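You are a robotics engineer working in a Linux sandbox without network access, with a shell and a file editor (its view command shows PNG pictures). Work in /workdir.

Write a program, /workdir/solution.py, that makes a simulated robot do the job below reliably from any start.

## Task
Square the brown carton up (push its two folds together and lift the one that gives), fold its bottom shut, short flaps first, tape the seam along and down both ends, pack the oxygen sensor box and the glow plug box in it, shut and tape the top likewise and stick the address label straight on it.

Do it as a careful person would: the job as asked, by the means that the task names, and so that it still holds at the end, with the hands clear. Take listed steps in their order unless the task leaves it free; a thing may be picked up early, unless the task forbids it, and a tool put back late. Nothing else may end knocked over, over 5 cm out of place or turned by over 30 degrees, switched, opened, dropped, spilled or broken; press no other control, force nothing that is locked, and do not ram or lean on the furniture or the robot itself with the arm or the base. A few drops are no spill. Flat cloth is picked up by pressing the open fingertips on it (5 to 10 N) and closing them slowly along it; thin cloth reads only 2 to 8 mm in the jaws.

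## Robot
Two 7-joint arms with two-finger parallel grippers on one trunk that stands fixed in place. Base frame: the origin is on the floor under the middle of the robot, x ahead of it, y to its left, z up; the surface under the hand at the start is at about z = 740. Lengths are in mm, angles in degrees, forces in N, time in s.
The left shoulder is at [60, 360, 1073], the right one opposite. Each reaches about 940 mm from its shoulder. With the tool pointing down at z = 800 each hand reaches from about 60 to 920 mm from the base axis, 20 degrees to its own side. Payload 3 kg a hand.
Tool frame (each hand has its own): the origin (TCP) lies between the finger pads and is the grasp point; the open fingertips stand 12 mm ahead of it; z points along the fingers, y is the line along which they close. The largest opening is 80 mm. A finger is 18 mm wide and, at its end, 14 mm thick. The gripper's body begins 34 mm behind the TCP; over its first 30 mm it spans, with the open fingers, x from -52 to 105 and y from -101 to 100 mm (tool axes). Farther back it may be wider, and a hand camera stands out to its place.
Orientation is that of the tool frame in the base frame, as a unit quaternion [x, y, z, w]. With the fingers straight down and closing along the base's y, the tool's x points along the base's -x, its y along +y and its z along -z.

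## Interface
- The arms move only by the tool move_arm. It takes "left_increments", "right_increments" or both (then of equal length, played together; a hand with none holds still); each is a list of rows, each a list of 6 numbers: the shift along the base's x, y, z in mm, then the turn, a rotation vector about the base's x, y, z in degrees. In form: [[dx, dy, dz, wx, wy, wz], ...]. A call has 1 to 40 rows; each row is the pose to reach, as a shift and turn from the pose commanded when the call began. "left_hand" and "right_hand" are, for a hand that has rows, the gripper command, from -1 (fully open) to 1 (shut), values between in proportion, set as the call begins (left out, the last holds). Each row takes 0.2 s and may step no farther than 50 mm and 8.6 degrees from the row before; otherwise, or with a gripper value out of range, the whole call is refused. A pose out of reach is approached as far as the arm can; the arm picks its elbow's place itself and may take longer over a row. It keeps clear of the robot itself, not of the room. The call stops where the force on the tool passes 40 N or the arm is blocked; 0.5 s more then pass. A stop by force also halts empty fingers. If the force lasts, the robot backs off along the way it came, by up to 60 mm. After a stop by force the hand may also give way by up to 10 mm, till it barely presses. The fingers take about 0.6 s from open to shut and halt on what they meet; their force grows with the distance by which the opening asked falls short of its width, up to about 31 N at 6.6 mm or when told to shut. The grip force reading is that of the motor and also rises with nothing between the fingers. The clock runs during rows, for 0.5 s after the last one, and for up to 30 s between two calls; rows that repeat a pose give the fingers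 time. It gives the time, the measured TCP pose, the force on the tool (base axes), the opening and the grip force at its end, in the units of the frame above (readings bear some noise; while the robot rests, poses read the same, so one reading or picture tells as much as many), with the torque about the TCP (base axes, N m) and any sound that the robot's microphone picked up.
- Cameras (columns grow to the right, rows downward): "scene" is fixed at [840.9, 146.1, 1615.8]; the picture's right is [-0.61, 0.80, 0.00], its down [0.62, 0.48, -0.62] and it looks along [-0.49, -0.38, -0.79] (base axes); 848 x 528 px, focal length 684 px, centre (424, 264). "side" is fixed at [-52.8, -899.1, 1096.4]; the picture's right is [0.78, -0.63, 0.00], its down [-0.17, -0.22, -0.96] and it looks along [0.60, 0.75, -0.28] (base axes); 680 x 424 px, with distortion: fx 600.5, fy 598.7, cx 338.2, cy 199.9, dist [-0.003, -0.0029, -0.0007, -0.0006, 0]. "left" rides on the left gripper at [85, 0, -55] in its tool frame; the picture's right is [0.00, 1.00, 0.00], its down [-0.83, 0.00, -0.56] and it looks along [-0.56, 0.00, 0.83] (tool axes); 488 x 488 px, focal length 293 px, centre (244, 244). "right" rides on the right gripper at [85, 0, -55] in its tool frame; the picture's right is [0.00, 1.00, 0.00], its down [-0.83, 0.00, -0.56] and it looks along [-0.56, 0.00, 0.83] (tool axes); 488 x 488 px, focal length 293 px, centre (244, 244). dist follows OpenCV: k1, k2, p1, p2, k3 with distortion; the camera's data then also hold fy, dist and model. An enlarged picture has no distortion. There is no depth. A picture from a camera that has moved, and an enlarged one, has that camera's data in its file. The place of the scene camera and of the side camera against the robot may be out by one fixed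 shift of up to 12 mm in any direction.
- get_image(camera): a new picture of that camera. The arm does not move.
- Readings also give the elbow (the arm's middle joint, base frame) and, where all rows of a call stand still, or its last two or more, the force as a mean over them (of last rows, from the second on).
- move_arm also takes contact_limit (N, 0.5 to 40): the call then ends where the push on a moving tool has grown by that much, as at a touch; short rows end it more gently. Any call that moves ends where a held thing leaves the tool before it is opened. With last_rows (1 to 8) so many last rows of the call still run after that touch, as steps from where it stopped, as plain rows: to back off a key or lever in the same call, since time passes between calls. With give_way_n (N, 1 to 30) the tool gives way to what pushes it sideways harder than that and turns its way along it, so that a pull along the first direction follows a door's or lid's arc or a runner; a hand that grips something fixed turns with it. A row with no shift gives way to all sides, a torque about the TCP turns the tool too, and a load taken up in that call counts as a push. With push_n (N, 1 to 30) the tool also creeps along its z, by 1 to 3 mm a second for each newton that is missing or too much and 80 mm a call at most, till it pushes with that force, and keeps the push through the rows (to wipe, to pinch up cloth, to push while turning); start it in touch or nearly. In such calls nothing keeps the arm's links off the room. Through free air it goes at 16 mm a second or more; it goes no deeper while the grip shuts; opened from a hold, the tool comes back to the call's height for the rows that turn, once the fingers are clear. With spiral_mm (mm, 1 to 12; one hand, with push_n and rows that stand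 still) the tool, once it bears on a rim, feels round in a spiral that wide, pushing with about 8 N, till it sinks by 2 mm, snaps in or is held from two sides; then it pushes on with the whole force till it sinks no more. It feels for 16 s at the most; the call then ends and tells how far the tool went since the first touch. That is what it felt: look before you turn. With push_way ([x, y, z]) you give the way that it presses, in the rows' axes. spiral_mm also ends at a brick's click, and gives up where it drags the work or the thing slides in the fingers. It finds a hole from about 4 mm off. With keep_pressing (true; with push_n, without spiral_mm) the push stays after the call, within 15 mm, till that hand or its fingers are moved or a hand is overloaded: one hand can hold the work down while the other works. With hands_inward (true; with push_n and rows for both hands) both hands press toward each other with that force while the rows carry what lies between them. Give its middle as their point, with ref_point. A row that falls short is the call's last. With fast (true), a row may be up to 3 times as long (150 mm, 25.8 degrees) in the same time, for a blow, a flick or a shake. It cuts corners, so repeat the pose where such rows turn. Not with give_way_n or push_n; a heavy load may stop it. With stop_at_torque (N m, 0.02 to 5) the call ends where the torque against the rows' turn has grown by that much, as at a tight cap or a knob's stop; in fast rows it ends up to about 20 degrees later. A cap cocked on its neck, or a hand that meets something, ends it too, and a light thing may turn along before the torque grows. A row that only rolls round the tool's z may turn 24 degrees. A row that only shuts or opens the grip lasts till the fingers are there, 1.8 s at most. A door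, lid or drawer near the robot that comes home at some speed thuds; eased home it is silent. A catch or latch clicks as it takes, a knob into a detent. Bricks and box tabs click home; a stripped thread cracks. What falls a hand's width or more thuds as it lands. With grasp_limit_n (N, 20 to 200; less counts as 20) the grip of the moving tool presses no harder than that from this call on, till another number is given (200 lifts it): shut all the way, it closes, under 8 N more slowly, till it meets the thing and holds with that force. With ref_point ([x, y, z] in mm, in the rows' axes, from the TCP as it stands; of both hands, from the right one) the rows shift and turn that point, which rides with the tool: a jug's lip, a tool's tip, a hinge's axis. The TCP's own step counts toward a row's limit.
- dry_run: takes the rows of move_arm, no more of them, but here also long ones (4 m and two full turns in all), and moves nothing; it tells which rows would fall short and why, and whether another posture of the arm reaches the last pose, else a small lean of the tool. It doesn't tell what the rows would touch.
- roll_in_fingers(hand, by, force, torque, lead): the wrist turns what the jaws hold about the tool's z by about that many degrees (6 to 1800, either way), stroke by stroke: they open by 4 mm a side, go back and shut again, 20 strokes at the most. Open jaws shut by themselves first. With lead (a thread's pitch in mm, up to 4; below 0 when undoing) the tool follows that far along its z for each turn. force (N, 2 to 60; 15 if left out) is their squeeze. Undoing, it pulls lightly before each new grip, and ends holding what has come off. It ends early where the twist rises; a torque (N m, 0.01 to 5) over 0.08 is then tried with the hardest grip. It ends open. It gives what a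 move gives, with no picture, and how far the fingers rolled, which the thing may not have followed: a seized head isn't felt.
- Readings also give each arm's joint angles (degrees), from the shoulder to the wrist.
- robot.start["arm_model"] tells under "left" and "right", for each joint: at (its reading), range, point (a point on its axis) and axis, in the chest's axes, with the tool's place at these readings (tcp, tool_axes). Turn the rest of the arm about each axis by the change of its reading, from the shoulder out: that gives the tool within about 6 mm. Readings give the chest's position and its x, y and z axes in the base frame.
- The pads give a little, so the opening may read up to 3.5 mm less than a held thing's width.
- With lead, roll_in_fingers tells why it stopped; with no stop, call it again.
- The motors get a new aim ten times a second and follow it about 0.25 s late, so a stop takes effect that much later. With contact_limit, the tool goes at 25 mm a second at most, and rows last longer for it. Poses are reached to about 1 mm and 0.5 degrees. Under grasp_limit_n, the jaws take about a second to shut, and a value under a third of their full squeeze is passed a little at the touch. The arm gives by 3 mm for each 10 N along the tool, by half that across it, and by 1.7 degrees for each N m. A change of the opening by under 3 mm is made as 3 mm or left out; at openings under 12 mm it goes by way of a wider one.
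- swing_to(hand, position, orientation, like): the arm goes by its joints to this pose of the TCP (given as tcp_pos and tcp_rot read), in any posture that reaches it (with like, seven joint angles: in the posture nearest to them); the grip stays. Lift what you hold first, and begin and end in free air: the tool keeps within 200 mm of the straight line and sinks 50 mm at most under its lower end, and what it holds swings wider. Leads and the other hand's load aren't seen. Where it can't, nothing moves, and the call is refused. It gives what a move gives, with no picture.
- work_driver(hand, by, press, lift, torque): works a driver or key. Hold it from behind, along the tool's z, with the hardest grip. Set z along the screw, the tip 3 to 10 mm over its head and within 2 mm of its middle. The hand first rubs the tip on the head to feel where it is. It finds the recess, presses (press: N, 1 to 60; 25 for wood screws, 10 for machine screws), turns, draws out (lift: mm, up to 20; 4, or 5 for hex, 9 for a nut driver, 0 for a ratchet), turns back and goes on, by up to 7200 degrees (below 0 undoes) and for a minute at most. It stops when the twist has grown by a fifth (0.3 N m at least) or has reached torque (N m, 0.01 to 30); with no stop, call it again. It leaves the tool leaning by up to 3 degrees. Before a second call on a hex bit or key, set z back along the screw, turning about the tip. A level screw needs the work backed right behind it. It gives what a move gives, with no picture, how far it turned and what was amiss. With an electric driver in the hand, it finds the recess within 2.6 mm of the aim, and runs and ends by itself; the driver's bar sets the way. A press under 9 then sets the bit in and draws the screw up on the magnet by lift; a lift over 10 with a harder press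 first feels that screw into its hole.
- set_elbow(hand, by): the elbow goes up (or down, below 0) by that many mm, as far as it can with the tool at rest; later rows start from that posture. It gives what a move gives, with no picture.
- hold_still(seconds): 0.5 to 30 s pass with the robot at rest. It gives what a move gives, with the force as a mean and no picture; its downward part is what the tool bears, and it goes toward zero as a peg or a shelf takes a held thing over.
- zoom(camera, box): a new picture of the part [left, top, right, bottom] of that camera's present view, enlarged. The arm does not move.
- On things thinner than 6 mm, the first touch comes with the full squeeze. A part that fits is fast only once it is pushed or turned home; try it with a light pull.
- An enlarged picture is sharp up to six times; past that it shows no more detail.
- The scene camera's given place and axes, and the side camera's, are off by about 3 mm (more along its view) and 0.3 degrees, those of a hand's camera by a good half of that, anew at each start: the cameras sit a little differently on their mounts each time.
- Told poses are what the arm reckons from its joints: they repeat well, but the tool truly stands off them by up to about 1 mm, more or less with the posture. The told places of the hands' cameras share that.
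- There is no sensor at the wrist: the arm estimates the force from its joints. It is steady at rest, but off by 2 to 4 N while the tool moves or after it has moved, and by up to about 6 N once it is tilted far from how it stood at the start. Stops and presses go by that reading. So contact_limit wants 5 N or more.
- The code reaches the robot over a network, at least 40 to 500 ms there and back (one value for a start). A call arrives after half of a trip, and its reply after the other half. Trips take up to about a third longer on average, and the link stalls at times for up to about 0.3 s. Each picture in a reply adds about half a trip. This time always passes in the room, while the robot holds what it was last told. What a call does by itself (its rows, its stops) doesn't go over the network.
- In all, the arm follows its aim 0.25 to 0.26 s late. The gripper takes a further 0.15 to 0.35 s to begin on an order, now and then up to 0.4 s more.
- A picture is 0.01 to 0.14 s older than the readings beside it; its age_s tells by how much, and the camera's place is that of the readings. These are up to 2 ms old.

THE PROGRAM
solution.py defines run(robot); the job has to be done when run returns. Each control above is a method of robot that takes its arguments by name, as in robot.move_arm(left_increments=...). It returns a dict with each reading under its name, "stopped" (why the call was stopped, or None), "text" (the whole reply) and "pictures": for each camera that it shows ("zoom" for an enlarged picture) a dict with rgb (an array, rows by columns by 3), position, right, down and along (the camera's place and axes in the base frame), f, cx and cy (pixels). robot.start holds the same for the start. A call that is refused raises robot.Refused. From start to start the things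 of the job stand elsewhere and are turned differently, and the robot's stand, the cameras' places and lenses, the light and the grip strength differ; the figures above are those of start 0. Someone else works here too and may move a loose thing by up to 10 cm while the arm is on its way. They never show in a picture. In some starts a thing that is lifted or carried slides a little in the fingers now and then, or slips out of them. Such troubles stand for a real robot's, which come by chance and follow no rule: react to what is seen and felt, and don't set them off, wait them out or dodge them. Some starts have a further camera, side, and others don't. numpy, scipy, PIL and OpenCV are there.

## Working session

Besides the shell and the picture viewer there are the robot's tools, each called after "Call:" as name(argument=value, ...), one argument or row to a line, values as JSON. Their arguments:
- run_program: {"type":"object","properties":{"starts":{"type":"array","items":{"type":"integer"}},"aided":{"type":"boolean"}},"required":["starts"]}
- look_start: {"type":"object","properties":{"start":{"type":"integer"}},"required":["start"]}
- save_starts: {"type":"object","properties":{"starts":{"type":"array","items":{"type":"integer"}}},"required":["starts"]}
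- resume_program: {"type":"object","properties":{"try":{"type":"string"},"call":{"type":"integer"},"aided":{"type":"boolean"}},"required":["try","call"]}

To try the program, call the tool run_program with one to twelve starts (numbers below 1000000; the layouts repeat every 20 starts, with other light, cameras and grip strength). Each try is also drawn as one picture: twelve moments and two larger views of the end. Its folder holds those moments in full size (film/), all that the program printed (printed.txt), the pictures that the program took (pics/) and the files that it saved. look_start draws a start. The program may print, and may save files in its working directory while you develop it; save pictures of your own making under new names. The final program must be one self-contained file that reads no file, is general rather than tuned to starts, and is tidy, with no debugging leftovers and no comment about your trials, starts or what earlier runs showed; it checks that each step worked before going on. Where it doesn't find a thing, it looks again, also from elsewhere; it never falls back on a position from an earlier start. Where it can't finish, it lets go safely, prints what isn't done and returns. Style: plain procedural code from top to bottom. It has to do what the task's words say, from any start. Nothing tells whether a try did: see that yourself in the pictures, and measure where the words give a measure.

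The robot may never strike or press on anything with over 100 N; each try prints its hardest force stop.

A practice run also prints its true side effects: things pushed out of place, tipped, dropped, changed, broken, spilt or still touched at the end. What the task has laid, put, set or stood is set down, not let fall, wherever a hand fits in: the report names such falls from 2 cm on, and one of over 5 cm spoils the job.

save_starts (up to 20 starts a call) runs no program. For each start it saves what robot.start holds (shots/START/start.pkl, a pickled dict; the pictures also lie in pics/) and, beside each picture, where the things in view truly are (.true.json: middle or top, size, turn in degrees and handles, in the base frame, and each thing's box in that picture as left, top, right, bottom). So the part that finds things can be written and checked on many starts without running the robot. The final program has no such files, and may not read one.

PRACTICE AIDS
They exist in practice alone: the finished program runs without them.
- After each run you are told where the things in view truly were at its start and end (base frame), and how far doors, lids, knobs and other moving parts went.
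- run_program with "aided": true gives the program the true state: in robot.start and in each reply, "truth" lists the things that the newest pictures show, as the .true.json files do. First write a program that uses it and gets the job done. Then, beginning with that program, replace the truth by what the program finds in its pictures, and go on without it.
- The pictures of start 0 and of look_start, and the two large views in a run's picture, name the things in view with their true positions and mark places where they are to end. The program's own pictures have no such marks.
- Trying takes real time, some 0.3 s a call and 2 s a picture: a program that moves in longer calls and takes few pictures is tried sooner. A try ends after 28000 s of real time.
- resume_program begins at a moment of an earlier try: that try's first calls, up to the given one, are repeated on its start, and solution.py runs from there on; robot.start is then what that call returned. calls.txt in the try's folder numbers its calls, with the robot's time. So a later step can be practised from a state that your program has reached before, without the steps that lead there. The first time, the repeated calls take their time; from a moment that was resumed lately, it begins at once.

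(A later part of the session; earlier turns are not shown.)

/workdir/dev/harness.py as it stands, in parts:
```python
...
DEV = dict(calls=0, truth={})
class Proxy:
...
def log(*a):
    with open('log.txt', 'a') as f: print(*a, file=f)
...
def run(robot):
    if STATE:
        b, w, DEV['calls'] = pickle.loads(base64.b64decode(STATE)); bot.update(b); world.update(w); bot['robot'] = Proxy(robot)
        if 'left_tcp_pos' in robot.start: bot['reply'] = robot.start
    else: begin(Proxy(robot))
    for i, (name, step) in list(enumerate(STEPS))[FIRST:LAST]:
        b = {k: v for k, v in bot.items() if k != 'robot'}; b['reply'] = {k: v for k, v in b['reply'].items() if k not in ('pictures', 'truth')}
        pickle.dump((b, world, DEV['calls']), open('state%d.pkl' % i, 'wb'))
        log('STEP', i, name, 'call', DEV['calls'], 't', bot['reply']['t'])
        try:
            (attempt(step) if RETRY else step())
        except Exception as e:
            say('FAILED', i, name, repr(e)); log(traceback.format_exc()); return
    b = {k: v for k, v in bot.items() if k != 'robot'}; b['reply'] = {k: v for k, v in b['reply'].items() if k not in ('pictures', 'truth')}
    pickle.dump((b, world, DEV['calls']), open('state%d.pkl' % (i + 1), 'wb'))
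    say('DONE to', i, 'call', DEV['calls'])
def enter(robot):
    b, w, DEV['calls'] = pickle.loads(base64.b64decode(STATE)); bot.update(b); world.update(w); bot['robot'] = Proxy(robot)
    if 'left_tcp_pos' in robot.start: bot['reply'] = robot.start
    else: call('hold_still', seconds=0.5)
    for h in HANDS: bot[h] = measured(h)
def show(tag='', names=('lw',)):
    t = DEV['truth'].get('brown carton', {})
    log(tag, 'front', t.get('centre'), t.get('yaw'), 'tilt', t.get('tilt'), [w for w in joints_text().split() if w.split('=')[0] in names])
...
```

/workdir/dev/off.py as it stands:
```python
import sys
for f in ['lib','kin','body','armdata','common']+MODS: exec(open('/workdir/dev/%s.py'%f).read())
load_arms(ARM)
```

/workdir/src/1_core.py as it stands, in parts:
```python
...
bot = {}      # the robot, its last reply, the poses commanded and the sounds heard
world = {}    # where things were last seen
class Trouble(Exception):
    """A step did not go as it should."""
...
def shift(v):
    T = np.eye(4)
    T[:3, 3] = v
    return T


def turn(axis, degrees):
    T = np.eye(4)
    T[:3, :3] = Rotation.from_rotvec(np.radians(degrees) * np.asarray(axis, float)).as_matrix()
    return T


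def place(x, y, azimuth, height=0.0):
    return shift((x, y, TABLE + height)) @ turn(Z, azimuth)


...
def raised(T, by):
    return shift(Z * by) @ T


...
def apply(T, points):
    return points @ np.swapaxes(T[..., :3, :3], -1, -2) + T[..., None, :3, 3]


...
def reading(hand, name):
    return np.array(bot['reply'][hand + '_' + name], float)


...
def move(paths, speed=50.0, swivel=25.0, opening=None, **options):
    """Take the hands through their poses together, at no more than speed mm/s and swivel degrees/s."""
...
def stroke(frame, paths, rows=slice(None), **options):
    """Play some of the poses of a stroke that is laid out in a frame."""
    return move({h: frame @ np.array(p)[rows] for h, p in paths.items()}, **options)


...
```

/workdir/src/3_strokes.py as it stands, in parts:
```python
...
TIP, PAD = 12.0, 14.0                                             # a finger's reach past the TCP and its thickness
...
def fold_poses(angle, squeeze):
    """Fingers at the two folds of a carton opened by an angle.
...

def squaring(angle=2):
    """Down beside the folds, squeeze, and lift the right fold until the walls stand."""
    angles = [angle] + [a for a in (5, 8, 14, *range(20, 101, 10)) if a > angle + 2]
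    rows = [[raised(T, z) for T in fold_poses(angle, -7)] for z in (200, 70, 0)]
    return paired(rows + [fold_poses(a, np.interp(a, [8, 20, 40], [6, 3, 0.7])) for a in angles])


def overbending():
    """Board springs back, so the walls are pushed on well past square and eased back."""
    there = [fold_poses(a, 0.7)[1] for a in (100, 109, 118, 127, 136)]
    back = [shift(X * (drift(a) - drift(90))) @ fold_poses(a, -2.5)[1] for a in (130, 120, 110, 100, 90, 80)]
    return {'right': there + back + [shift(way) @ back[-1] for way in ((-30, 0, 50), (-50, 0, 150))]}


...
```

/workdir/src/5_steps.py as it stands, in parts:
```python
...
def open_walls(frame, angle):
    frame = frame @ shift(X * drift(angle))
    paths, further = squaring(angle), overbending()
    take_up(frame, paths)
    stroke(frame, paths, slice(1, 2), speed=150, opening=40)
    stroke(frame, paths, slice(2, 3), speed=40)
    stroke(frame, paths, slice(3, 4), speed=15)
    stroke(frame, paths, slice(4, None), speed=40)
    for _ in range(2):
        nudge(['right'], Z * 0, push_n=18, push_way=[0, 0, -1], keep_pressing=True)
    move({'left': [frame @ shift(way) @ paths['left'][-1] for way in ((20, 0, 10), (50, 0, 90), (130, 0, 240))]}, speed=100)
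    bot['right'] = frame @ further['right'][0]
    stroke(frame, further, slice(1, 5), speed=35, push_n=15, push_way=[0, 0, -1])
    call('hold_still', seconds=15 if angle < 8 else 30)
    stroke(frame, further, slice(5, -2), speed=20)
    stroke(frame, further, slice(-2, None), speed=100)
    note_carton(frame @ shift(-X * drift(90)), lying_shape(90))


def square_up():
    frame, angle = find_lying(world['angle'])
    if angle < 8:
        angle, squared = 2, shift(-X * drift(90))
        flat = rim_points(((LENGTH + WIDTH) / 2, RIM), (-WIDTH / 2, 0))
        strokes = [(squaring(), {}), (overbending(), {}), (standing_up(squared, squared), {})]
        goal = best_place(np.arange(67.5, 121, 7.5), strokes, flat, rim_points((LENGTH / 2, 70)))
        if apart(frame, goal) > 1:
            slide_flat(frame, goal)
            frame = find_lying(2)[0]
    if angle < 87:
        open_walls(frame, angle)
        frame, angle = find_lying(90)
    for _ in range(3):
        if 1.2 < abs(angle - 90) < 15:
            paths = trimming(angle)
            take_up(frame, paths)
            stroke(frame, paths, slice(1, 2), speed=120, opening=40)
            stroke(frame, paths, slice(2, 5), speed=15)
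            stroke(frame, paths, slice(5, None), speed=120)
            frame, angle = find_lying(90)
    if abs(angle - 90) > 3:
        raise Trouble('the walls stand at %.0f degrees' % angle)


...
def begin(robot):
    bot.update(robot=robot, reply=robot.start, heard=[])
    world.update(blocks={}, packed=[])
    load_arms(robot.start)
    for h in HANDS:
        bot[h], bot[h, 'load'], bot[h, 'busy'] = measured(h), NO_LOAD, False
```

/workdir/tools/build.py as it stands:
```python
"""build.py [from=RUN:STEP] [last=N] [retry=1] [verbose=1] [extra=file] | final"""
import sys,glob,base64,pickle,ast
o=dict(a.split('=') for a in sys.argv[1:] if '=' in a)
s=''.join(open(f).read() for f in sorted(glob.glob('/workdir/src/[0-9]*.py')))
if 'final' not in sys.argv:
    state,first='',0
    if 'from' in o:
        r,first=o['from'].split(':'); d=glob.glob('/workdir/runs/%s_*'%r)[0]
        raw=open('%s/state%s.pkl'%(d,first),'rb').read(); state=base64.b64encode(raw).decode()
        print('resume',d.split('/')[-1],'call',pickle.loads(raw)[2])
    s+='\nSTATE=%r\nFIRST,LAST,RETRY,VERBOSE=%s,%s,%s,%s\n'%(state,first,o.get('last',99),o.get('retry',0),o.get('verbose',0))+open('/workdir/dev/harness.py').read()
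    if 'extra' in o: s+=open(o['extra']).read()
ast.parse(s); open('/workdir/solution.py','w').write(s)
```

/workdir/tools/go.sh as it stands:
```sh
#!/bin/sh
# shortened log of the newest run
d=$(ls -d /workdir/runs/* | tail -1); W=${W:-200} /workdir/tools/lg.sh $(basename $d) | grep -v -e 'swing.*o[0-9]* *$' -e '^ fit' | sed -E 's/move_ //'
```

```bash
cd /workdir && cat src/4_vision.py; cat tools/lg.sh; cat tools/off.py; cat tools/offv.py
```

```text
# ------------------------------------------------------------------ seeing
# A shape is a list of convex pieces, each given by its corners. A thing is found by moving its shape
# until the outline covers the pixels of its colour.
BOXES = {'oxygen sensor box': ((130.0, 50.0, 40.0), 'blue'), 'glow plug box': ((110.0, 45.0, 35.0), 'orange')}
FEEDER_HALF = np.array([59.0, 60.0, FEEDER_HEIGHT / 2])
LABEL_OFFSET = -26.0                  # from the middle of the feeder to that of the label
LEAFLET_HALF = np.array([96.5, 210.0, 132.5])
FINE = 2                              # masks are finer than pictures by this much


def project(view, points):
    d = points - view['position']
    depth = np.maximum(d @ view['along'], 20)
    return np.stack([view['cx'] + view['f'] * (d @ view['right']) / depth, view['cy'] + view['f'] * (d @ view['down']) / depth], -1)


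def sight(view, pixels):
    return view['along'] + ((pixels[..., :1] - view['cx']) * view['right'] + (pixels[..., 1:] - view['cy']) * view['down']) / view['f']


def on_plane(view, pixels, z):
    rays = sight(view, pixels)
    return view['position'] + rays * (z - view['position'][2]) / np.minimum(rays[..., 2:], -0.05)


def outline(view, shape, pose):
    mask = np.zeros(view['seen'].shape, np.uint8)
    for piece in shape:
        pixels = (project(view, apply(pose, piece)) * FINE - 0.5) * 16
        cv2.fillConvexPoly(mask, cv2.convexHull(pixels.clip(-2e5, 2e5).round().astype(np.int32)), 1, cv2.LINE_8, 4)
    return mask


def unhidden(view, pixels):
    """Where a hand's picture shows neither its own open fingers nor the other arm."""
    column, row = pixels[..., 0] - view['cx'], pixels[..., 1] - view['cy']
    middles, radii = arm_now(other(view['hand']))
    middles = middles - view['position']
    rays = sight(view, pixels[4::8, 4::8])
    ahead = np.maximum(rays @ middles.T / np.linalg.norm(rays, axis=2, keepdims=True), 0)
    hidden = ((middles ** 2).sum(axis=1) - ahead ** 2 < (radii + 10) ** 2).any(axis=2)
    return ((row < 64) | (np.abs(column) < 92) & (row < 215)) & (cv2.resize(hidden.astype(np.uint8), row.shape) == 0)


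def balanced(view, rgb):
    """The picture's colours as shares of the bare table's, which evens out colour cast and shade."""
    x, y = view['ground'][..., 0], view['ground'][..., 1]
    near, depth = (world['edge'][0] + 20, 420) if world.get('edge') else (450, 170)
    over = view['seen'] & (x > near) & (x < near + depth) & (y > -750) & (y < 250)
    tint = np.log(rgb / rgb[..., 1:2])
    if (view['hand'], 'cast') not in bot:
        sample = tint[over]
        blue = sample[:, 2] - sample[:, 0]
        bot[view['hand'], 'cast'] = np.median(sample[np.abs(blue - np.percentile(blue, 70)) < 0.05], axis=0)
    cast = bot[view['hand'], 'cast']
    bare = over & (np.abs(tint - cast).max(axis=2) < 0.07)
    green = rgb[..., 1]
    shade = usual = np.percentile(green[bare], 60) if bare.sum() > 2000 else 170.0
    for _ in range(3):
        weight = (bare & (green > 0.72 * shade) & (green < 1.15 * shade)).astype(np.float32)
        shade = (cv2.blur(weight * green, (241, 241)) + 0.01 * usual) / (cv2.blur(weight, (241, 241)) + 0.01)
    return (rgb / np.exp(cast) / shade[..., None]).astype(np.float32)


def photo(hand):
    """A picture of a hand's camera, with masks of its colours."""
    view = dict(call('get_image', camera=hand)['pictures'][hand], hand=hand)
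    rgb = cv2.resize(cv2.GaussianBlur(view['rgb'].astype(np.float32), (0, 0), 0.7), None, fx=FINE, fy=FINE) + 1
    pixels = (np.dstack(np.mgrid[:len(rgb), :len(rgb)][::-1]) + 0.5) / FINE
    view.update(seen=unhidden(view, pixels), ground=on_plane(view, pixels, TABLE))
    hue, strength, light = cv2.split(cv2.cvtColor(balanced(view, rgb), cv2.COLOR_RGB2HSV))
    hue = (hue + 180) % 360 - 180
    view.update(hue=hue, strength=strength, light=light, colours={
        'table': (strength < 0.12) & (light > 0.68),
        'brown': (hue > 24) & (hue < 50) & (strength > 0.22) & (light > 0.12),
        'orange': (hue > 7) & (hue < 26.5) & (strength > 0.18) & (light > 0.7),
        'red': (hue > -15) & (hue < 9) & (strength > 0.33) & (light > 0.25),
        'blue': (hue > -155) & (hue < -105) & (strength > 0.14) & (light > 0.4),
        'dark': (strength < 0.3) & (light < 0.7),
        'cream': (hue > 10) & (hue < 70) & (strength > 0.045) & (strength < 0.22) & (light > 0.8)})
    return view


def votes(view, table=-1.0, rest=0.0, **colours):
    """How much each pixel speaks for a thing: so much for each colour named, for the bare table and for the rest."""
    weight = np.where(view['colours']['table'], table, rest)
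    for colour, value in colours.items():
        weight[view['colours'][colour]] = value
    return cv2.GaussianBlur((weight * view['seen']).astype(np.float32), (0, 0), 1.5)


def fit(views, weights, shape_of, guesses, steps=(), inverted=()):
    """The best (x, y, azimuth, further figures of the shape) near the guesses, and the share of its outline that agrees.

    Inverted are pieces of the shape that must not have its colour."""
    def total(masks):
        return sum(cv2.mean(w, m)[0] * cv2.countNonZero(m) for w, m in zip(weights, masks))

    def cover(figures):
        pose, shape = place(*figures[:3]), shape_of(*figures[3:])
        masks = [outline(view, shape, pose) for view in views]
        return total(masks) - (2 * total([outline(view, inverted, pose) for view in views]) if inverted else 0), masks

    def climb(figures, scale):
        simplex = np.vstack([figures, figures + np.diag([16, 16, 8, *steps]) * scale])
        result = minimize(lambda f: -cover(f)[0], figures, method='Nelder-Mead',
                          options=dict(initial_simplex=simplex, xatol=abs(scale), fatol=np.inf, maxfev=100 * len(figures)))
        return result.fun, result.x
    starts = sorted(np.array(guesses, float), key=lambda g: -cover(g)[0])[:3]
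    figures = min((climb(g, 2) for g in starts), key=lambda c: c[0])[1]
    for scale in (-1, 0.4, -0.15):
        figures = climb(figures, scale)[1]
    score, masks = cover(figures)
    area = sum(np.count_nonzero(m[v['seen']]) for v, m in zip(views, masks))
    spill = [w[(cv2.dilate(m, np.ones((25, 25))) > cv2.dilate(m, np.ones((7, 7)))) & v['seen']] for v, w, m in zip(views, weights, masks)]
    return figures, score / max(area, 1500) - max(0, np.mean(np.r_[np.concatenate(spill), -1] > 0.5) - 0.1)


def over_table(points):
    depth = points[..., 0] - world['edge'][0] - world['edge'][1] * points[..., 1]
    return (depth > 0) & (depth < 650) & (points[..., 1] > -950) & (points[..., 1] < 450)


def blobs(view, colour, z, least):
    """The place at a height, and the hull in the picture, of each patch of a colour on the table that covers so many mm2."""
    mask = cv2.morphologyEx((view['colours'][colour] & view['seen']).astype(np.uint8), cv2.MORPH_CLOSE, np.ones((9, 9)))
    for contour in cv2.findContours(mask, cv2.RETR_EXTERNAL, cv2.CHAIN_APPROX_NONE)[0]:
        point = on_plane(view, contour[:, 0].mean(axis=0) / FINE, TABLE + z)
        area = cv2.contourArea(contour) * ((point - view['position']) @ view['along'] / view['f'] / FINE) ** 2
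        if area > least and over_table(point):
            yield point, cv2.convexHull(contour)


def patches(views, colour, z, least):
    return [point for view in views for point, hull in blobs(view, colour, z, least)]


def block(pose, low, high):
    return pose @ shift((np.array(low) + high) / 2), (np.array(high) - low) / 2


def lying_shape(angle):
    folds = [(LENGTH / 2 - a - b * cos(angle), BOARD + b * sin(angle)) for a in (0, LENGTH) for b in (0, WIDTH)]
    return [np.array([(x + BOARD * sin(angle) * dx, y, z + dz) for x, z in folds for y in (-RIM, RIM) for dx in (-1, 1) for dz in (-BOARD, BOARD)])]


def standing_shape(height, angles):
    """The carton with the middle of its walls at a height; the upper flaps (+x, -x, +y, -y) are folded in by the angles."""
    shape = [corners(-HALF, HALF * (1, 1, -1))] if height < RIM else []
    for outward, hinge, angle in zip((X, -X, Y, -Y), (SHORT_HINGE, SHORT_HINGE, LONG_HINGE, LONG_HINGE), angles):
        across = np.cross(Z, outward)
        ends = np.outer([-1, 1], across * (HALF @ np.abs(across)))
        top = outward * (HALF @ np.abs(outward)) + Z * hinge[2]
        tip = top + (Z * cos(angle) - outward * sin(angle)) * FLAP
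        shape += [np.vstack([ends + top, ends + top * (1, 1, 0) - Z * height]), np.vstack([ends * 0.97 + top, ends * 0.97 + tip])]
    return [piece + Z * height for piece in shape]


def on_end_shape():
    return [apply(on_end(np.eye(4)), corners(-OPEN, HALF))]


def gun_shape(face):
    ring = np.array([(cos(a), sin(a), 0) for a in range(0, 360, 15)]) * ROLL_RADIUS + ROLL
    pieces = [corners((-153.5, -27, -15), (-24, -6, 15)), np.vstack([ring + Z * 24, ring - Z * 24])]
    return [piece * (1, face, face) + Z * GUN_HALF_HEIGHT for piece in pieces]


def find_gun(views):
    """The tape gun, on either of its sides."""
    weights = [votes(v, brown=0.3, orange=0.3, red=1) for v in views]
    results = []
    for face in (1, -1):
        guesses = [(*(p - apply(turn(Z, a), np.array([[x, y * face, 0]]))[0])[:2], a) for p in patches(views, 'red', 45, 1200)
                   for a in range(0, 360, 15) for x, y in ((-90, -16.5), ROLL[:2])]
        if guesses:
            results.append((*fit(views, weights, lambda: gun_shape(face), guesses), face))
    if not results or max(r[1] for r in results) < 0.45:
        return None
    figures, _, face = max(results, key=lambda r: r[1])
    pose = place(*figures, GUN_HALF_HEIGHT) @ turn(X, 90 - 90 * face)
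    world['blocks']['tape gun'] = [block(pose, (-154, -27, -29), (-18, -6, 16)), block(pose, (-18, -45, -29), (90, 63, 29)),
                                   block(pose, (90, -63, -29), (154, -10, 29))]
    return pose


def find_box(views, name):
    size, colour = BOXES[name]
    low, high = np.multiply(size, (-0.5, -0.5, 0)), np.multiply(size, (0.5, 0.5, 1))
    guesses = [(p[0], p[1], a) for p in patches(views, colour, size[2], 400) for a in range(0, 180, 20)]
    if not guesses:
        return None
    for view in views:
        hulls = [hull for point, hull in blobs(view, colour, size[2], 300)]
        view['colours']['box'] = sum(cv2.fillConvexPoly(np.zeros(view['seen'].shape, np.uint8), hull, 1) for hull in hulls) > np.zeros_like(view['seen'])
    weights = [votes(v, rest=-0.5, box=1, red=-1) for v in views]
    figures, quality = fit(views, weights, lambda: [corners(low, high)], guesses)
    if quality < 0.5:
        return None
    world['blocks'][name] = [block(place(*figures), low, high)]
    return place(*figures)


def label_shape():
    return [corners((-LABEL_LENGTH / 2, -LABEL_WIDTH / 2, 0), (LABEL_LENGTH / 2, LABEL_WIDTH / 2, 0))]


def find_feeder(views):
    """The dark feeder round its pale label, with x pointing away from the end where the label sticks out."""
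    low, high = FEEDER_HALF * (-1, -1, 0), FEEDER_HALF * (1, 1, 2)
    label = label_shape()[0] + (LABEL_OFFSET, 0, FEEDER_HEIGHT)
    guesses = [(p[0] + x, p[1] + y, a) for p in patches(views, 'dark', 45, 4000)
               for x, y, a in itertools.product((-25, 0, 25), (-25, 0, 25), range(0, 360, 30))]
    if not guesses:
        return None
    weights = [votes(v, rest=-1, dark=1) for v in views]
    figures, quality = fit(views, weights, lambda: [corners(low, high), label], guesses, inverted=[label])
    if quality < 0.5:
        return None
    pose = place(*figures)
    world['blocks']['feeder'] = [block(pose, low, high), block(pose, label.min(axis=0) - Z * 5, label.max(axis=0))]
    return pose


def find_leaflet(views):
    """The leaflet leans away from the robot."""
    x, y, z = LEAFLET_HALF
    shape = [np.array([(-x, -y, 0), (-x, y, 0), (x, -y, 2 * z), (x, y, 2 * z)])]
    weights = [votes(v, rest=-0.3, brown=0, cream=1) for v in views]
    figures, quality = fit(views, weights, lambda: shape, list(itertools.product(range(650, 1101, 75), range(-600, 101, 100), [0])))
    if quality < 0.25:
        return None
    pose = place(*figures)
    lean = pose @ shift(Z * z) @ turn(Y, np.degrees(np.arctan2(x, z)))
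    world['blocks']['leaflet'] = [block(lean, (0, -y, -np.hypot(x, z)), (40, y, np.hypot(x, z)))]
    return pose


def find_edge(views):
    """The near edge of the table as (x at y = 0, slope): the line with light beyond it and dark before it."""
    points = np.concatenate([v['ground'][v['seen']][::7] for v in views])
    light = np.concatenate([((v['light'] > 0.62) | v['colours']['brown'])[v['seen']][::7] for v in views])
    near = (points[:, 1] > -650) & (points[:, 1] < 200)
    lines = []
    for slope in np.linspace(-0.3, 0.3, 25):
        x = points[near, 0] - slope * points[near, 1]
        bright, count = (np.convolve(np.histogram(x, np.arange(100, 650, 4), weights=w)[0], np.ones(8), 'valid') for w in (light[near] * 1.0, None))
        share = (bright + 5) / (count + 10)
        step = share[8:] - share[:-8]
        lines.append((step.max(), 132 + 4 * step.argmax(), slope))
    contrast, x, slope = max(lines)
    return (x, slope) if contrast > 0.35 else None


def camera_pose(target, side, slant, distance):
    """The tool pose whose camera looks down at the target from one side, with the fingers out of the way."""
    out = np.array([cos(side), sin(side), 0])
    T = tool((0, 0, 0), -Z * cos(slant - 19) - out * sin(slant - 19), out)
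    return shift(target + (Z * cos(slant) + out * sin(slant)) * distance - T[:3, :3] @ (85, 0, -55)) @ T


def look(target, distance, hands=HANDS, again=0, slants=(20, 30)):
    """Pictures of a place; each look again comes from other sides."""
    sides = {'left': (60, 100, 140, 180), 'right': (-20, -60, -100, -140)}
    options = list(itertools.product(*[[(side + 20 * again, slant + 5 * again) for side in sides[h] for slant in slants] for h in hands]))
    def lay_out(option):
        return {h: [camera_pose(np.array(target), *way, distance + 40 * again)] for h, way in zip(hands, option)}
    take_up(np.eye(4), lay_out(easiest(options, lay_out, ignore=())), ignore=())
    if min(reading(h, 'opening') for h in hands) < 75:
        jaws(hands, 80)
    return [photo(h) for h in hands]


def survey():
    """Find the table's edge and the things that stand on it; gives the pictures."""
    finders = {'tape gun': find_gun, 'feeder': find_feeder, 'leaflet': find_leaflet}
    finders.update({name: lambda views, name=name: find_box(views, name) for name in BOXES if name not in world['packed']})
    for again in range(3):
        views = []
        for x, back in ((400, 16), (540, 8)):
            fingers = -Z * cos(back) - X * sin(back)
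            take_up(np.eye(4), {h: [tool((x - 40 * again, -220 + (240 + 60 * again) * SIDE[h], 1220), fingers, -X)] for h in HANDS})
            views += [photo(h) for h in HANDS]
        world['edge'] = world.get('edge') or find_edge(views)
        for name in list(finders) if world['edge'] else ():
            pose = finders[name](views)
            if pose is not None:
                world[name] = pose
                del finders[name]
        if not finders:
            return views
    missing = [name for name in finders if name not in world]
    if missing:
        raise Trouble('could not find: ' + ', '.join(missing))
    return views


def fit_carton(views, shape_of, guesses, steps):
    weights = [votes(v, rest=-0.5, brown=1) for v in views]
    for view, weight in zip(views, weights):
        for name in ('tape gun', 'feeder', *BOXES):
            for T, half in world['blocks'].get(name, ()):
                weight[outline(view, [corners(-half, half)], T) > 0] *= 0.3
        if world['packed']:
            weight[view['colours']['blue'] | view['colours']['orange']] = 0
    return fit(views, weights, shape_of, guesses, steps)


def find_carton(shape_of, figures=(), steps=(), slants=(30, 42)):
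    """Look for the carton where it should be, then all about; gives its frame on the table and the figures of its shape."""
    last, (middle, half) = world['carton'], world['blocks']['carton'][0]
    for again in range(3):
        views = look(middle[:3, 3], min(3 * np.linalg.norm(half), 600), again=again, slants=slants) if again < 2 else survey()
        guesses = [(*last[:2, 3], azimuth(last), *figures)]
        guesses += [(*p[:2], azimuth(last) + a, *figures) for p in patches(views, 'brown', half[2], 15000) for a in (-60, -30, 0, 30, 60, 90)]
        found, quality = fit_carton(views, shape_of, guesses, steps)
        if quality > 0.8:
            frame = place(*found[:2], (found[2] - azimuth(last) + 90) % 180 - 90 + azimuth(last))
            note_carton(frame, shape_of(*found[3:]))
            return frame, found[3:]
    raise Trouble('the carton does not look as it should')


def note_carton(frame, shape):
    world['carton'] = frame
    world['blocks']['carton'] = [block(frame, np.vstack(shape).min(axis=0), np.vstack(shape).max(axis=0))]
#!/bin/sh
d=$(ls -d /workdir/runs/$1* | head -1)
grep -v -e 'rehearse' -e '^  File' -e '^    ' -e Traceback $d/log.txt | sed -E -e 's/\.( |\])/\1/g' -e 's/\[ */[/g' -e 's/  */ /g' -e 's/-0( |\])/0\1/g' | cut -c1-${W:-170}
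import glob,pickle,time,sys
for f in sorted(glob.glob('/workdir/src/[0-9]*.py')): exec(compile(open(f).read(),f,'exec'))
np.set_printoptions(precision=1,suppress=True,linewidth=200)
st=pickle.load(open('/workdir/shots/0/start.pkl','rb')); load_arms(st); bot['reply']=dict(st); world['blocks']={}
for h in HANDS: bot[h,'load']=NO_LOAD; bot[h,'busy']=False; bot['reply'][h+'_joint angles']=REST
def table(name,fn,xs,ys,azs):
    t=time.time(); C=[(x,y,a) for a in azs for x in xs for y in ys]
    cost=fn(C).reshape(len(azs),len(xs),len(ys))
    print('##',name,'%.1fs'%(time.time()-t),'cols y',ys,'az',azs)
    for i,x in enumerate(xs): print(x,' | '.join(''.join('%3s'%('#' if c>=99 else '%d'%c) for c in cost[k,i]) for k in range(len(azs))))
exec(open('/workdir/tools/off.py').read())
sys.path.insert(0,'/workdir/tools'); import rect,json
world['packed']=[]
def view_of(p, joints=None):
    c=rect.load(p[:-4] if p.endswith('.png') else p); hand='left' if 'left' in p.split('/')[-1] else 'right'
    global call
    call=lambda *a,**k:{'pictures':{hand:c}}
    v=photo(hand); v['path']=p; return v
COL=dict(table=(128,128,128),cream=(255,240,160),brown=(150,100,30),orange=(255,140,0),red=(255,0,0),blue=(0,0,255),dark=(60,0,60),white=(255,255,255))
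def paint(v):
    im=np.zeros(v['seen'].shape+(3,),np.uint8); im[:]=(0,120,0)
    for k in ('table','cream','dark','brown','orange','red','blue'): im[v['colours'][k]]=COL[k]
    im[~v['seen']]//=3; return im
def sheet(ims,out,cols=4,w=400):
    ims=[cv2.resize(i,(w,int(w*i.shape[0]/i.shape[1])),interpolation=cv2.INTER_AREA) for i in ims]
    while len(ims)%cols: ims.append(ims[0]*0)
    cv2.imwrite(out,np.vstack([np.hstack(ims[i:i+cols]) for i in range(0,len(ims),cols)])[...,::-1])
def truth_of(n):
    t={}
    for f in glob.glob('/workdir/shots/%d/pics/*.true.json'%(n%20)):
        d=json.load(open(f)); d=d if isinstance(d,list) else d.get('things',d)
        for x in d: t[x['name']]=x
    return t
def survey_of(d,k=4):
    for h in HANDS: bot.pop((h,'cast'),None)
    world.clear(); world.update(blocks={},packed=[])
    return [f for f in sorted(glob.glob(d+'/pics/*.png')) if '/000_' not in f][:k]
SETS=sorted(glob.glob('/workdir/runs/04[78]_start*'))
```

```bash
cd /workdir && tools/go.sh; ls runs/058_start5 runs/058_start5/film; cat runs/058_start5/calls.txt | tail -30 | cut -c1-200
```

```text
STEP 1 square the carton call 10 t 9.6
 #11 swing L[400 -62 1228] F[-1 -2 1] o80 R[540 -460 1220] F[-1 0 0] o80 | [447 -182 742] -97.0 t0 
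 #13 L[400 -62 1228] F[-2 -1 1] o80 R[496 -369 1257] F[1 0 0] o80 
 carton [445.6 -181.4 82.7] [1.1] 
 place [400 -205 105] 3s
 #16 swing L[449 -152 951] F[0 0 1] o80 R[496 -369 1257] F[1 0 1] o80 | [447 -182 742] -97.0 t0 lw=2
 #18 L[449 -152 953] F[0 0 0] o80 R[420 -380 953] F[1 0 0] o80 
 #19 L[450 -152 812] F[0 -1 0] o80 R[420 -380 812] F[-1 0 1] o80 
 #20 L[450 -152 769] F[-2 0 1] o80 R[420 -379 768] F[0 -1 0] o80 
 #21 L[450 -152 763] F[-3 3 8] o80 R[420 -380 766] F[-1 -4 15] o80 | [447 -181 742] -97.0 t0 lw=2
 #22 L[450 -152 763] F[-2 3 8] o80 R[420 -380 766] F[0 -4 10] o80 
 #23 L[394 -176 763] F[2 -1 6] o80 R[452 -396 766] F[-1 2 5] o80 | [404 -202 742] -76.0 t0 lw=2
 #24 L[391 -175 951] F[0 0 0] o80 R[452 -400 952] F[0 -1 0] o80 gap32 
 #27 L[387 -85 1228] F[-1 -1 -1] o80 R[616 -357 1228] F[1 -1 0] o80 
 carton [402.8 -203 103.5] [1.3] true front [404.0, -202.0, 742.0] yaw -76.0 tilt 0 mid [424 -284.5 747 ]
 #32 L[372 -70 954] F[-2 -3 0] o80 R[474 -500 954] F[0 1 0] o80 
 #33 L[371 -71 825] F[-1 -1 1] o40 R[474 -501 824] F[0 -1 0] o40 
 #34 L[372 -70 754] F[-3 0 2] o40 R[474 -501 754] F[1 1 1] o40 
 #35 L[373 -78 754] F[-6 14 6] o40 R[473 -493 755] F[3 -14 0] o40 | [404 -203 742] -76.0 t0 lw=2
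 #36 L[375 -83 754] F[-2 -1 0] o40 R[470 -480 865] F[0 1 1] o40 ['stopped in row 20 (left hand): the force on the tool passed its limit at 42 N (the readings are from after the stop); the comman
FAILED 1 square the carton Trouble('stopped in row 20 (left hand): the force on the tool passed its limit at 42 N (the readings are from after the stop); the commanded pose is now the measured one')
<run_path>.Trouble: stopped in row 20 (left hand): the force on the tool passed its limit at 42 N (the readings are from after the stop); the commanded pose is now the measured one

runs/058_start5:
calls.txt
film
film.png
log.txt
pics
printed.txt
solution.py
state1.pkl

runs/058_start5/film:
00_9s.png
01_16s.png
02_16s.png
03_23s.png
04_29s.png
05_37s.png
06_37s.png
07_42s.png
08_47s.png
09_54s.png
10_54s.png
11_59s.png
7 8.2 s swing_to
8 9.0 s move_arm
9 9.2 s get_image
10 9.6 s get_image
11 12.2 s swing_to
12 15.7 s swing_to
13 16.6 s move_arm
14 16.7 s get_image
15 17.2 s get_image
16 22.6 s swing_to
17 24.8 s swing_to
18 25.7 s move_arm
19 27.5 s move_arm
20 29.1 s move_arm
21 30.4 s move_arm
22 31.2 s move_arm
23 33.9 s move_arm
24 36.5 s move_arm
25 38.4 s swing_to
26 41.2 s swing_to
27 42.1 s move_arm
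28 42.2 s get_image
29 42.7 s get_image
30 44.9 s swing_to
31 47.5 s swing_to
32 48.3 s move_arm
33 50.0 s move_arm
34 52.4 s move_arm
35 54.0 s move_arm
36 58.7 s move_arm
```

View /workdir/runs/058_start5/film.png

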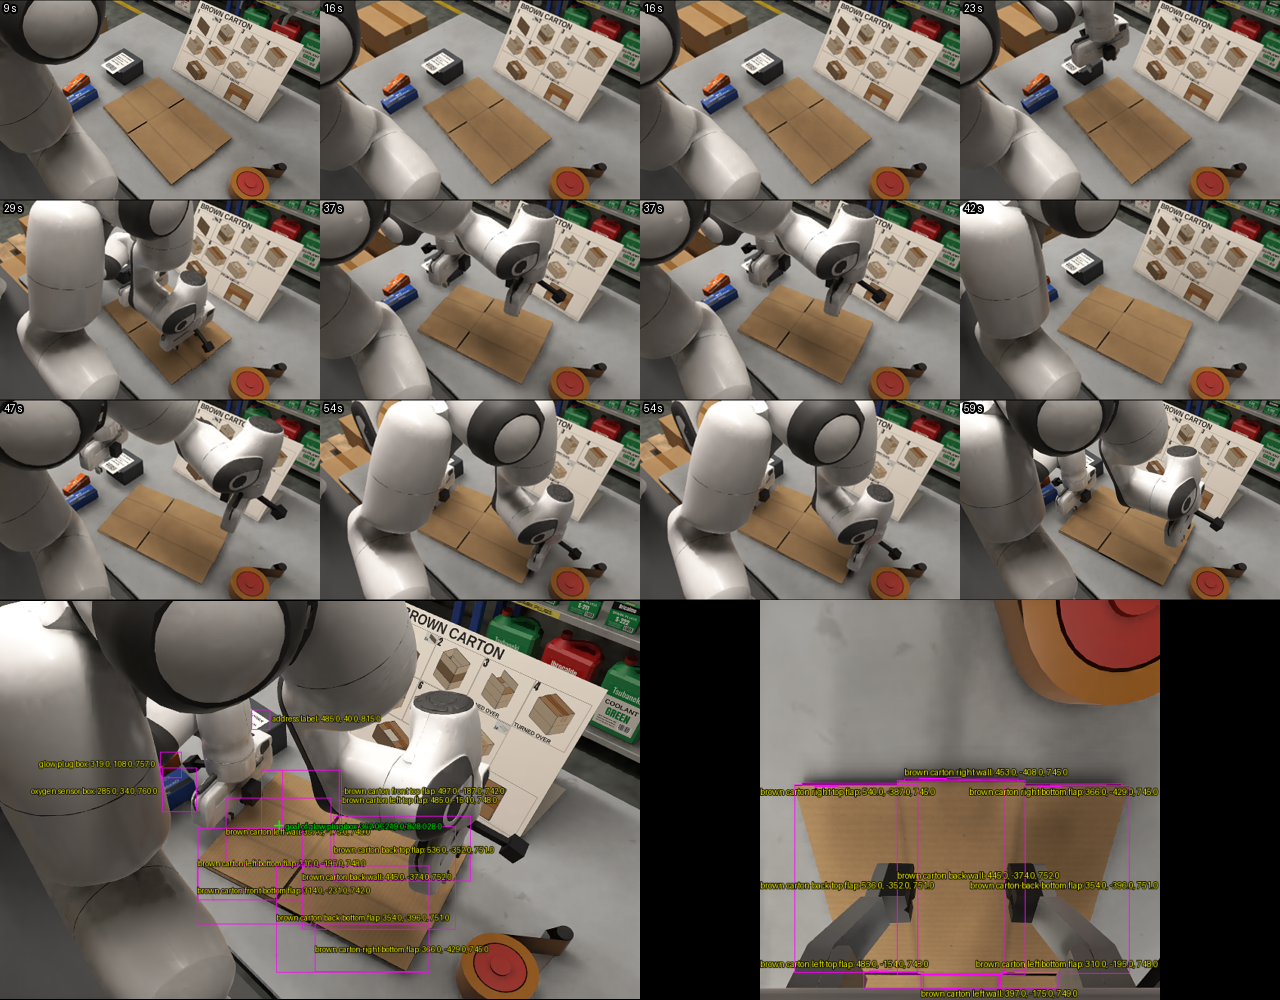

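```bash
cd /workdir && tools/lg.sh 055_start5 | head -30; tools/lg.sh 050_start5 | sed -n 20,45p
```

```text
STEP 1 square the carton call 10 t 9.6
 #11 swing L[427 -76 1053] F[0 -1 2] o80 R[540 -460 1220] F[-1 0 0] o80 | [447 -182 742] -97.0 t0 lw=2
 #12 swing L[428 -76 1053] F[0 -1 1] o80 R[500 -273 1053] F[1 0 0] o80 
 #13 move_ L[428 -76 1053] F[0 -1 2] o80 R[500 -275 1052] F[0 -1 0] o80 
 fit [445.4 -183.2 83 1.5] q0.96 0.2s
 carton [445.4 -183.2 83 ] [1.5] true front [447.0, -182.0, 742.0] yaw -97.0 tilt 0 mid [436 -266 747]
 place [400 -205 105] 3s
 #16 swing L[428 -76 1052] F[0 -1 2] o80 R[421 -382 952] F[3 1 1] o80 
 #17 swing L[448 -154 952] F[-1 -1 0] o80 R[421 -382 952] F[2 0 0] o80 
 #18 move_ L[450 -154 952] F[0 -1 -1] o80 R[421 -382 952] F[2 1 0] o80 
 #19 move_ L[448 -153 812] F[-2 -1 1] o80 R[421 -381 812] F[0 -1 0] o80 
 #20 move_ L[449 -154 768] F[-1 -1 2] o80 R[421 -381 769] F[1 -1 0] o80 
 #21 move_ L[450 -153 764] F[-2 3 9] o80 R[420 -382 765] F[-2 0 14] o80 | [447 -182 743] -97.0 t1 lw=2
 #22 move_ L[450 -153 764] F[-2 2 6] o80 R[421 -382 765] F[0 0 9] o80 | [447 -182 743] -97.0 t0 lw=2
 #23 move_ L[393 -177 764] F[3 -2 5] o80 R[452 -397 766] F[1 4 8] o80 | [402 -203 742] -75.0 t0 lw=2
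 #24 move_ L[391 -174 948] F[-2 -1 0] o80 R[452 -399 950] F[1 1 0] o80 gap35 | [402 -203 742] -76.0 t0 lw=2
 #25 swing L[454 -112 1053] F[-1 -2 -1] o80 R[452 -399 949] F[1 0 0] o80 
 #26 swing L[454 -112 1052] F[0 -2 -1] o80 R[381 -311 1053] F[2 -2 0] o80 
 #27 move_ L[453 -113 1052] F[-1 -2 -1] o80 R[381 -310 1052] F[0 -2 0] o80 
 fit [403 -204.5 104.5 0.8] q0.98 0.2s
 carton [403 -204.5 104.5] [0.8] true front [402.0, -203.0, 742.0] yaw -76.0 tilt 0 mid [423 -285 747]
 #30 swing L[368 -73 954] F[1 -1 0] o80 R[382 -310 1052] F[0 1 1] o80 
 #31 swing L[369 -73 954] F[1 -1 1] o80 R[480 -501 954] F[0 0 0] o80 
 #32 move_ L[369 -74 953] F[0 0 2] o80 R[480 -501 954] F[1 0 -1] o80 
 #33 move_ L[369 -73 824] F[-1 -1 1] o40 R[479 -501 825] F[1 1 0] o40 
 #34 move_ L[369 -73 754] F[-2 -1 2] o40 R[479 -500 754] F[1 0 1] o40 
 #35 move_ L[371 -81 754] F[-7 16 7] o40 R[478 -494 755] F[4 -15 1] o40 | [403 -205 742] -76.0 t0 lw=2
 #36 move_ L[386 -136 755] F[-3 2 -1] o40 R[454 -400 926] F[-2 -4 12] o40 | [427 -297 742] -76.0 t0 lw=96
 #37 move_ L[385 -134 755] F[-2 2 -1] o40 R[452 -393 925] F[-1 -2 9] o40 | [427 -298 743] -76.0 t1 lw=99
 #38 move_ L[385 -134 754] F[-3 2 -1] o40 R[452 -392 925] F[-1 -2 14] o40 | [427 -298 743] -75.0 t1 lw=99
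 fit [446.4 -181.2 83 ] q0.97 0.4s
STEP 1 square the carton call 10 t 9.0
 #11 swing L[428 -76 1053] F[0 -2 1] o80 R[540 -460 1220] F[1 -1 0] o80 
 #12 swing L[428 -76 1053] F[-1 -3 0] o80 R[500 -274 1053] F[1 0 0] o80 
 #13 move_ L[428 -76 1053] F[-2 -2 0] o80 R[499 -274 1053] F[2 0 -1] o80 
 fit [445.4 -183.7 83 1.2] q0.97 0.2s
 carton [445.4 -183.7 83 ] [1.2] true front [447.0, -182.0, 742.0] yaw -97.0 tilt 0 mid [436 -266 747] bbf=0 btf=0 bw=178 fbf=0 ftf=0 lbf=0 ltf=0 lw=2 rbf=0 rtf=0 rw=2
 place [400 -205 105] 3s
 #16 swing L[428 -76 1053] F[-1 -1 0] o80 R[425 -347 952] F[2 0 0] o80 
 #17 swing L[444 -189 952] F[-1 1 0] o80 R[425 -348 952] F[1 -1 0] o80 
 #18 move_ L[445 -189 952] F[0 1 0] o80 R[425 -347 952] F[0 -2 1] o80 
 #19 move_ L[445 -189 812] F[0 0 1] o80 R[425 -348 812] F[1 0 1] o80 
 #20 move_ L[445 -189 768] F[-1 -1 0] o80 R[426 -347 768] F[0 0 0] o80 
 #21 move_ L[445 -189 764] F[-2 2 10] o80 R[426 -348 766] F[-3 0 11] o80 
 #22 move_ L[445 -189 764] F[0 0 8] o80 R[426 -348 766] F[-2 0 9] o80 
 #23 move_ L[404 -209 764] F[2 -1 4] o80 R[443 -363 766] F[1 2 6] o80 
 #24 move_ L[400 -210 950] F[-3 0 0] o80 R[442 -366 950] F[-1 1 0] o80 
 #25 swing L[454 -112 1053] F[-2 -2 -1] o80 R[442 -366 950] F[0 0 -1] o80 
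 #26 swing L[454 -112 1052] F[-1 -2 1] o80 R[382 -310 1052] F[1 -1 0] o80 
 #27 move_ L[454 -113 1053] F[-2 -1 1] o80 R[381 -310 1052] F[0 0 0] o80 
 fit [404.8 -202.5 103 0.8] q0.98 0.2s
 carton [404.8 -202.5 103 ] [0.8] true front [404.0, -201.0, 742.0] yaw -77.0 tilt 0 mid [423 -283.5 747 ] bbf=0 btf=0 bw=178 fbf=0 ftf=0 lbf=0 ltf=0 lw=2 rbf=0 rtf=0 rw=
 #30 swing L[374 -70 954] F[-1 -1 -1] o80 R[381 -310 1053] F[1 1 2] o80 
 #31 swing L[374 -70 954] F[-2 -1 -1] o80 R[474 -501 954] F[0 0 -1] o80 
 #32 move_ L[374 -70 955] F[-2 -2 -2] o80 R[474 -500 955] F[0 0 0] o80 
 #33 move_ L[374 -70 824] F[-1 0 1] o40 R[474 -500 824] F[2 -1 1] o40 
```

```bash
cd /workdir
cat > dev/x1.py <<'E'
def run(robot):
    enter(robot); DEV['calls'] = 34
    frame = place(402.8, -203, 103.5)
    def poses(a, s, lean):
        L, R = fold_poses(a, s)
        edge = apply(L, np.array([[-9, 0, TIP]]))[0]
        return {'left': frame @ shift(edge) @ turn(Y, lean) @ shift(-edge) @ raised(L, 1 if lean else 0), 'right': frame @ R}
    for lean, s in ((0, 5), (0, 6), (8, 5), (8, 6), (0, 8), (8, 8), (0, 10)):
        log('--- lean', lean, 'squeeze', s)
        move(poses(2, -3, lean), speed=30)
        move(poses(2, s, lean), speed=15)
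        for a in (4, 7):
            move(poses(a, s, lean), speed=20); show('a%d' % a)
        move(poses(2, 3, lean), speed=30)
    move(poses(2, -3, 0), speed=30); show('end')
E
python3 tools/build.py from=058:1 extra=dev/x1.py
```

```text
resume 058_start5 call 10
```

Call:
resume_program(
  try="058_start5",
  call=34,
  aided=true,
)

```text
start 5: the program ran to its end; ended at 95 s after 36 calls; force stops 0; side effects: none; picture: runs/059_start5/film.png
truly, at the start (base frame, mm): brown carton middle [447.0, -182.0, 742.0], turned -97.0 degrees; oxygen sensor box middle [285.0, 34.0, 760.0], turned 179.0 degrees; brown carton inside top [402.0, -176.0, 828.0], turned -97.0 degrees; glow plug box middle [319.0, 108.0, 757.0], turned -166.0 degrees; address label middle [485.0, 40.0, 815.0], turned -90.0 degrees; label feeder middle [511.0, 40.0, 777.0], turned -90.0 degrees; brown carton back top flap middle [519.0, -362.0, 752.0], turned to 0.0 degrees (shut 90.0, open 0.0); brown carton back wall middle [425.0, -350.0, 752.0], turned to 178.0 degrees (shut 90.0, open 0.0); brown carton right top flap middle [510.0, -396.0, 745.0], turned to -0.0 degrees (shut 90.0, open 0.0); brown carton right wall middle [421.0, -385.0, 745.0], turned to 2.0 degrees (shut 90.0, open 0.0); brown carton back bottom flap middle [332.0, -338.0, 752.0], turned to 0.0 degrees (shut 90.0, open 0.0); leaflet middle [769.0, -300.0, 873.0], turned -90.0 degrees; brown carton front top flap middle [540.0, -193.0, 742.0], turned to 0.0 degrees (shut 90.0, open 0.0); brown carton right bottom flap middle [332.0, -374.0, 745.0], turned to -0.0 degrees (shut 90.0, open 0.0); brown carton left top flap middle [540.0, -158.0, 749.0], turned to 0.0 degrees (shut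 90.0, open 0.0); brown carton left wall middle [451.0, -147.0, 749.0], turned to 2.0 degrees (shut 90.0, open 0.0)
truly, at the end (base frame, mm): brown carton middle [403.0, -203.0, 742.0], turned -77.0 degrees; oxygen sensor box middle [285.0, 34.0, 760.0], turned 179.0 degrees; brown carton inside top [359.0, -213.0, 828.0], turned -77.0 degrees; glow plug box middle [319.0, 108.0, 757.0], turned -166.0 degrees; address label middle [485.0, 40.0, 815.0], turned -90.0 degrees; brown carton right wall middle [451.0, -402.0, 745.0], turned to 2.0 degrees (shut 90.0, open 0.0); brown carton left wall middle [395.0, -169.0, 749.0], turned to 2.0 degrees (shut 90.0, open 0.0); brown carton back wall middle [442.0, -368.0, 752.0], turned to 178.0 degrees (shut 90.0, open 0.0); brown carton right bottom flap middle [363.0, -423.0, 745.0], turned to -0.0 degrees (shut 90.0, open 0.0); brown carton left bottom flap middle [307.0, -190.0, 749.0], turned to 0.1 degrees (shut 90.0, open 0.0); brown carton left top flap middle [482.0, -148.0, 749.0], turned to 0.0 degrees (shut 90.0, open 0.0); brown carton right top flap middle [538.0, -381.0, 745.0], turned to -0.0 degrees (shut 90.0, open 0.0); red tape gun middle [384.0, -636.0, 769.0], turned 10.0 degrees; brown carton back bottom flap middle [351.0, -390.0, 752.0], turned to 0.0 degrees (shut 90.0, open 0.0); brown carton back top flap middle [534.0, -346.0, 752.0], turned to 0.0 degrees (shut 90.0, open 0.0); brown carton front bottom flap middle [312.0, -225.0, 742.0], turned to 0.0 degrees (shut 90.0, open 0.0)
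truly, parts that move: brown carton back top flap turns from 90 (shut) to 0 (open) degrees: 0 at the start, 0 to 0 on the way, 0 at the end; brown carton back wall turns from 90 (shut) to 0 (open) degrees: 178 at the start, 172.1 to 178 on the way, 178 at the end; brown carton right top flap turns from 90 (shut) to 0 (open) degrees: -0 at the start, -0 to -0 on the way, -0 at the end; brown carton right wall turns from 90 (shut) to 0 (open) degrees: 2 at the start, 2 to 7.9 on the way, 2 at the end; brown carton back bottom flap turns from 90 (shut) to 0 (open) degrees: 0 at the start, 0 to 0 on the way, 0 at the end; brown carton front top flap turns from 90 (shut) to 0 (open) degrees: 0 at the start, 0 to 0 on the way, 0 at the end; brown carton right bottom flap turns from 90 (shut) to 0 (open) degrees: -0 at the start, -0 to -0 on the way, -0 at the end; brown carton left top flap turns from 90 (shut) to 0 (open) degrees: 0 at the start, 0 to 0 on the way, 0 at the end
```

```bash
cd /workdir && tools/go.sh | awk '/^---/{print; n=0; next} {n++; if(n==2||n==4||n==5||n==6) print}'
```

```text
--- lean 0 squeeze 5
 #36 L[373 -78 754] F[-6 14 4] o40 R[472 -493 755] F[2 -10 0] o40 
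a4 front [404.0, -203.0, 744.0] -76.0 tilt 1 ['lw=2']
 #38 L[373 -78 754] F[-4 13 4] o40 R[472 -492 770] F[4 -14 -1] o40 
a7 front [404.0, -203.0, 746.0] -76.0 tilt 2 ['lw=2']
--- lean 0 squeeze 6
 #41 L[373 -78 755] F[-6 14 4] o40 R[472 -493 755] F[3 -16 -1] o40 
a4 front [403.0, -203.0, 742.0] -77.0 tilt 0 ['lw=4']
 #43 L[373 -78 755] F[-6 14 4] o40 R[473 -492 770] F[4 -14 0] o40 
a7 front [403.0, -203.0, 742.0] -77.0 tilt 0 ['lw=7']
--- lean 8 squeeze 5
 #46 L[374 -77 753] F[-5 11 4] o40 R[472 -493 755] F[4 -12 -1] o40 
a4 front [404.0, -203.0, 743.0] -77.0 tilt 1 ['lw=2']
 #48 L[374 -76 753] F[-5 11 4] o40 R[473 -492 770] F[3 -11 0] o40 
a7 front [404.0, -203.0, 745.0] -77.0 tilt 2 ['lw=2']
--- lean 8 squeeze 6
 #51 L[373 -76 754] F[-4 12 5] o40 R[472 -493 756] F[4 -15 -1] o40 
a4 front [403.0, -203.0, 743.0] -77.0 tilt 1 ['lw=2']
 #53 L[373 -76 753] F[-4 12 5] o40 R[473 -492 770] F[3 -14 1] o40 
a7 front [404.0, -203.0, 744.0] -77.0 tilt 1 ['lw=5']
--- lean 0 squeeze 8
 #56 L[373 -78 754] F[-8 20 8] o40 R[472 -493 756] F[6 -21 0] o40 
a4 front [403.0, -203.0, 742.0] -77.0 tilt 0 ['lw=5']
 #58 L[373 -78 754] F[-7 19 8] o40 R[472 -492 771] F[5 -20 1] o40 
a7 front [404.0, -203.0, 742.0] -77.0 tilt 0 ['lw=8']
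--- lean 8 squeeze 8
 #61 L[374 -76 753] F[-7 20 7] o40 R[472 -493 756] F[6 -20 0] o40 
a4 front [404.0, -203.0, 742.0] -77.0 tilt 0 ['lw=5']
 #63 L[374 -77 753] F[-7 20 5] o40 R[473 -492 772] F[4 -21 1] o40 
a7 front [404.0, -203.0, 742.0] -77.0 tilt 0 ['lw=8']
--- lean 0 squeeze 10
 #66 L[374 -78 755] F[-10 26 10] o40 R[473 -492 757] F[8 -28 -1] o40 
a4 front [404.0, -203.0, 742.0] -77.0 tilt 0 ['lw=5']
 #68 L[374 -78 754] F[-9 26 9] o40 R[473 -491 772] F[8 -25 1] o40 
a7 front [404.0, -203.0, 742.0] -77.0 tilt 0 ['lw=8']
```

```bash
cd /workdir
python3 - <<'E'
import re
p='src/3_strokes.py'; s=open(p).read()
s=s.replace('''def squaring(angle=2):
    """Down beside the folds, squeeze, and lift the right fold until the walls stand."""''','''def squaring(angle=2, squeeze=10.0):
    """Down beside the folds, squeeze, and lift the right fold until the walls stand."""''')
s=s.replace("np.interp(a, [8, 20, 40], [6, 3, 0.7])","np.interp(a, [8, 20, 40], [squeeze, 3, 0.7])")
open(p,'w').write(s)
p='src/5_steps.py'; s=open(p).read()
s=s.replace('''    paths, further = squaring(angle), overbending()
''','''    paths, further = squaring(angle, min(10 + 1.3 * bot['failures'], 12.6)), overbending()
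''')
s=s.replace('''    stroke(frame, paths, slice(4, None), speed=40)
''','''    if angle < 8:
        stroke(frame, paths, slice(4, 9), speed=30)
        if np.linalg.norm(reading('right', 'force')) > 18:
            stroke(frame, paths, slice(7, 1, -1), speed=30)
            raise Trouble('the carton tilted and did not open')
    stroke(frame, paths, slice(9 if angle < 8 else 4, None), speed=40)
''')
s=s.replace("bot.update(robot=robot, reply=robot.start, heard=[])","bot.update(robot=robot, reply=robot.start, heard=[], failures=0)")
open(p,'w').write(s)
p='dev/harness.py'; s=open(p).read()
s=s.replace("bot.update(b); world.update(w); bot['robot'] = Proxy(robot)","bot.update(b); bot.setdefault('failures', 0); world.update(w); bot['robot'] = Proxy(robot)")
open(p,'w').write(s)
E
python3 tools/build.py from=050:1 verbose=1
```

```text
resume 050_start5 call 10
```

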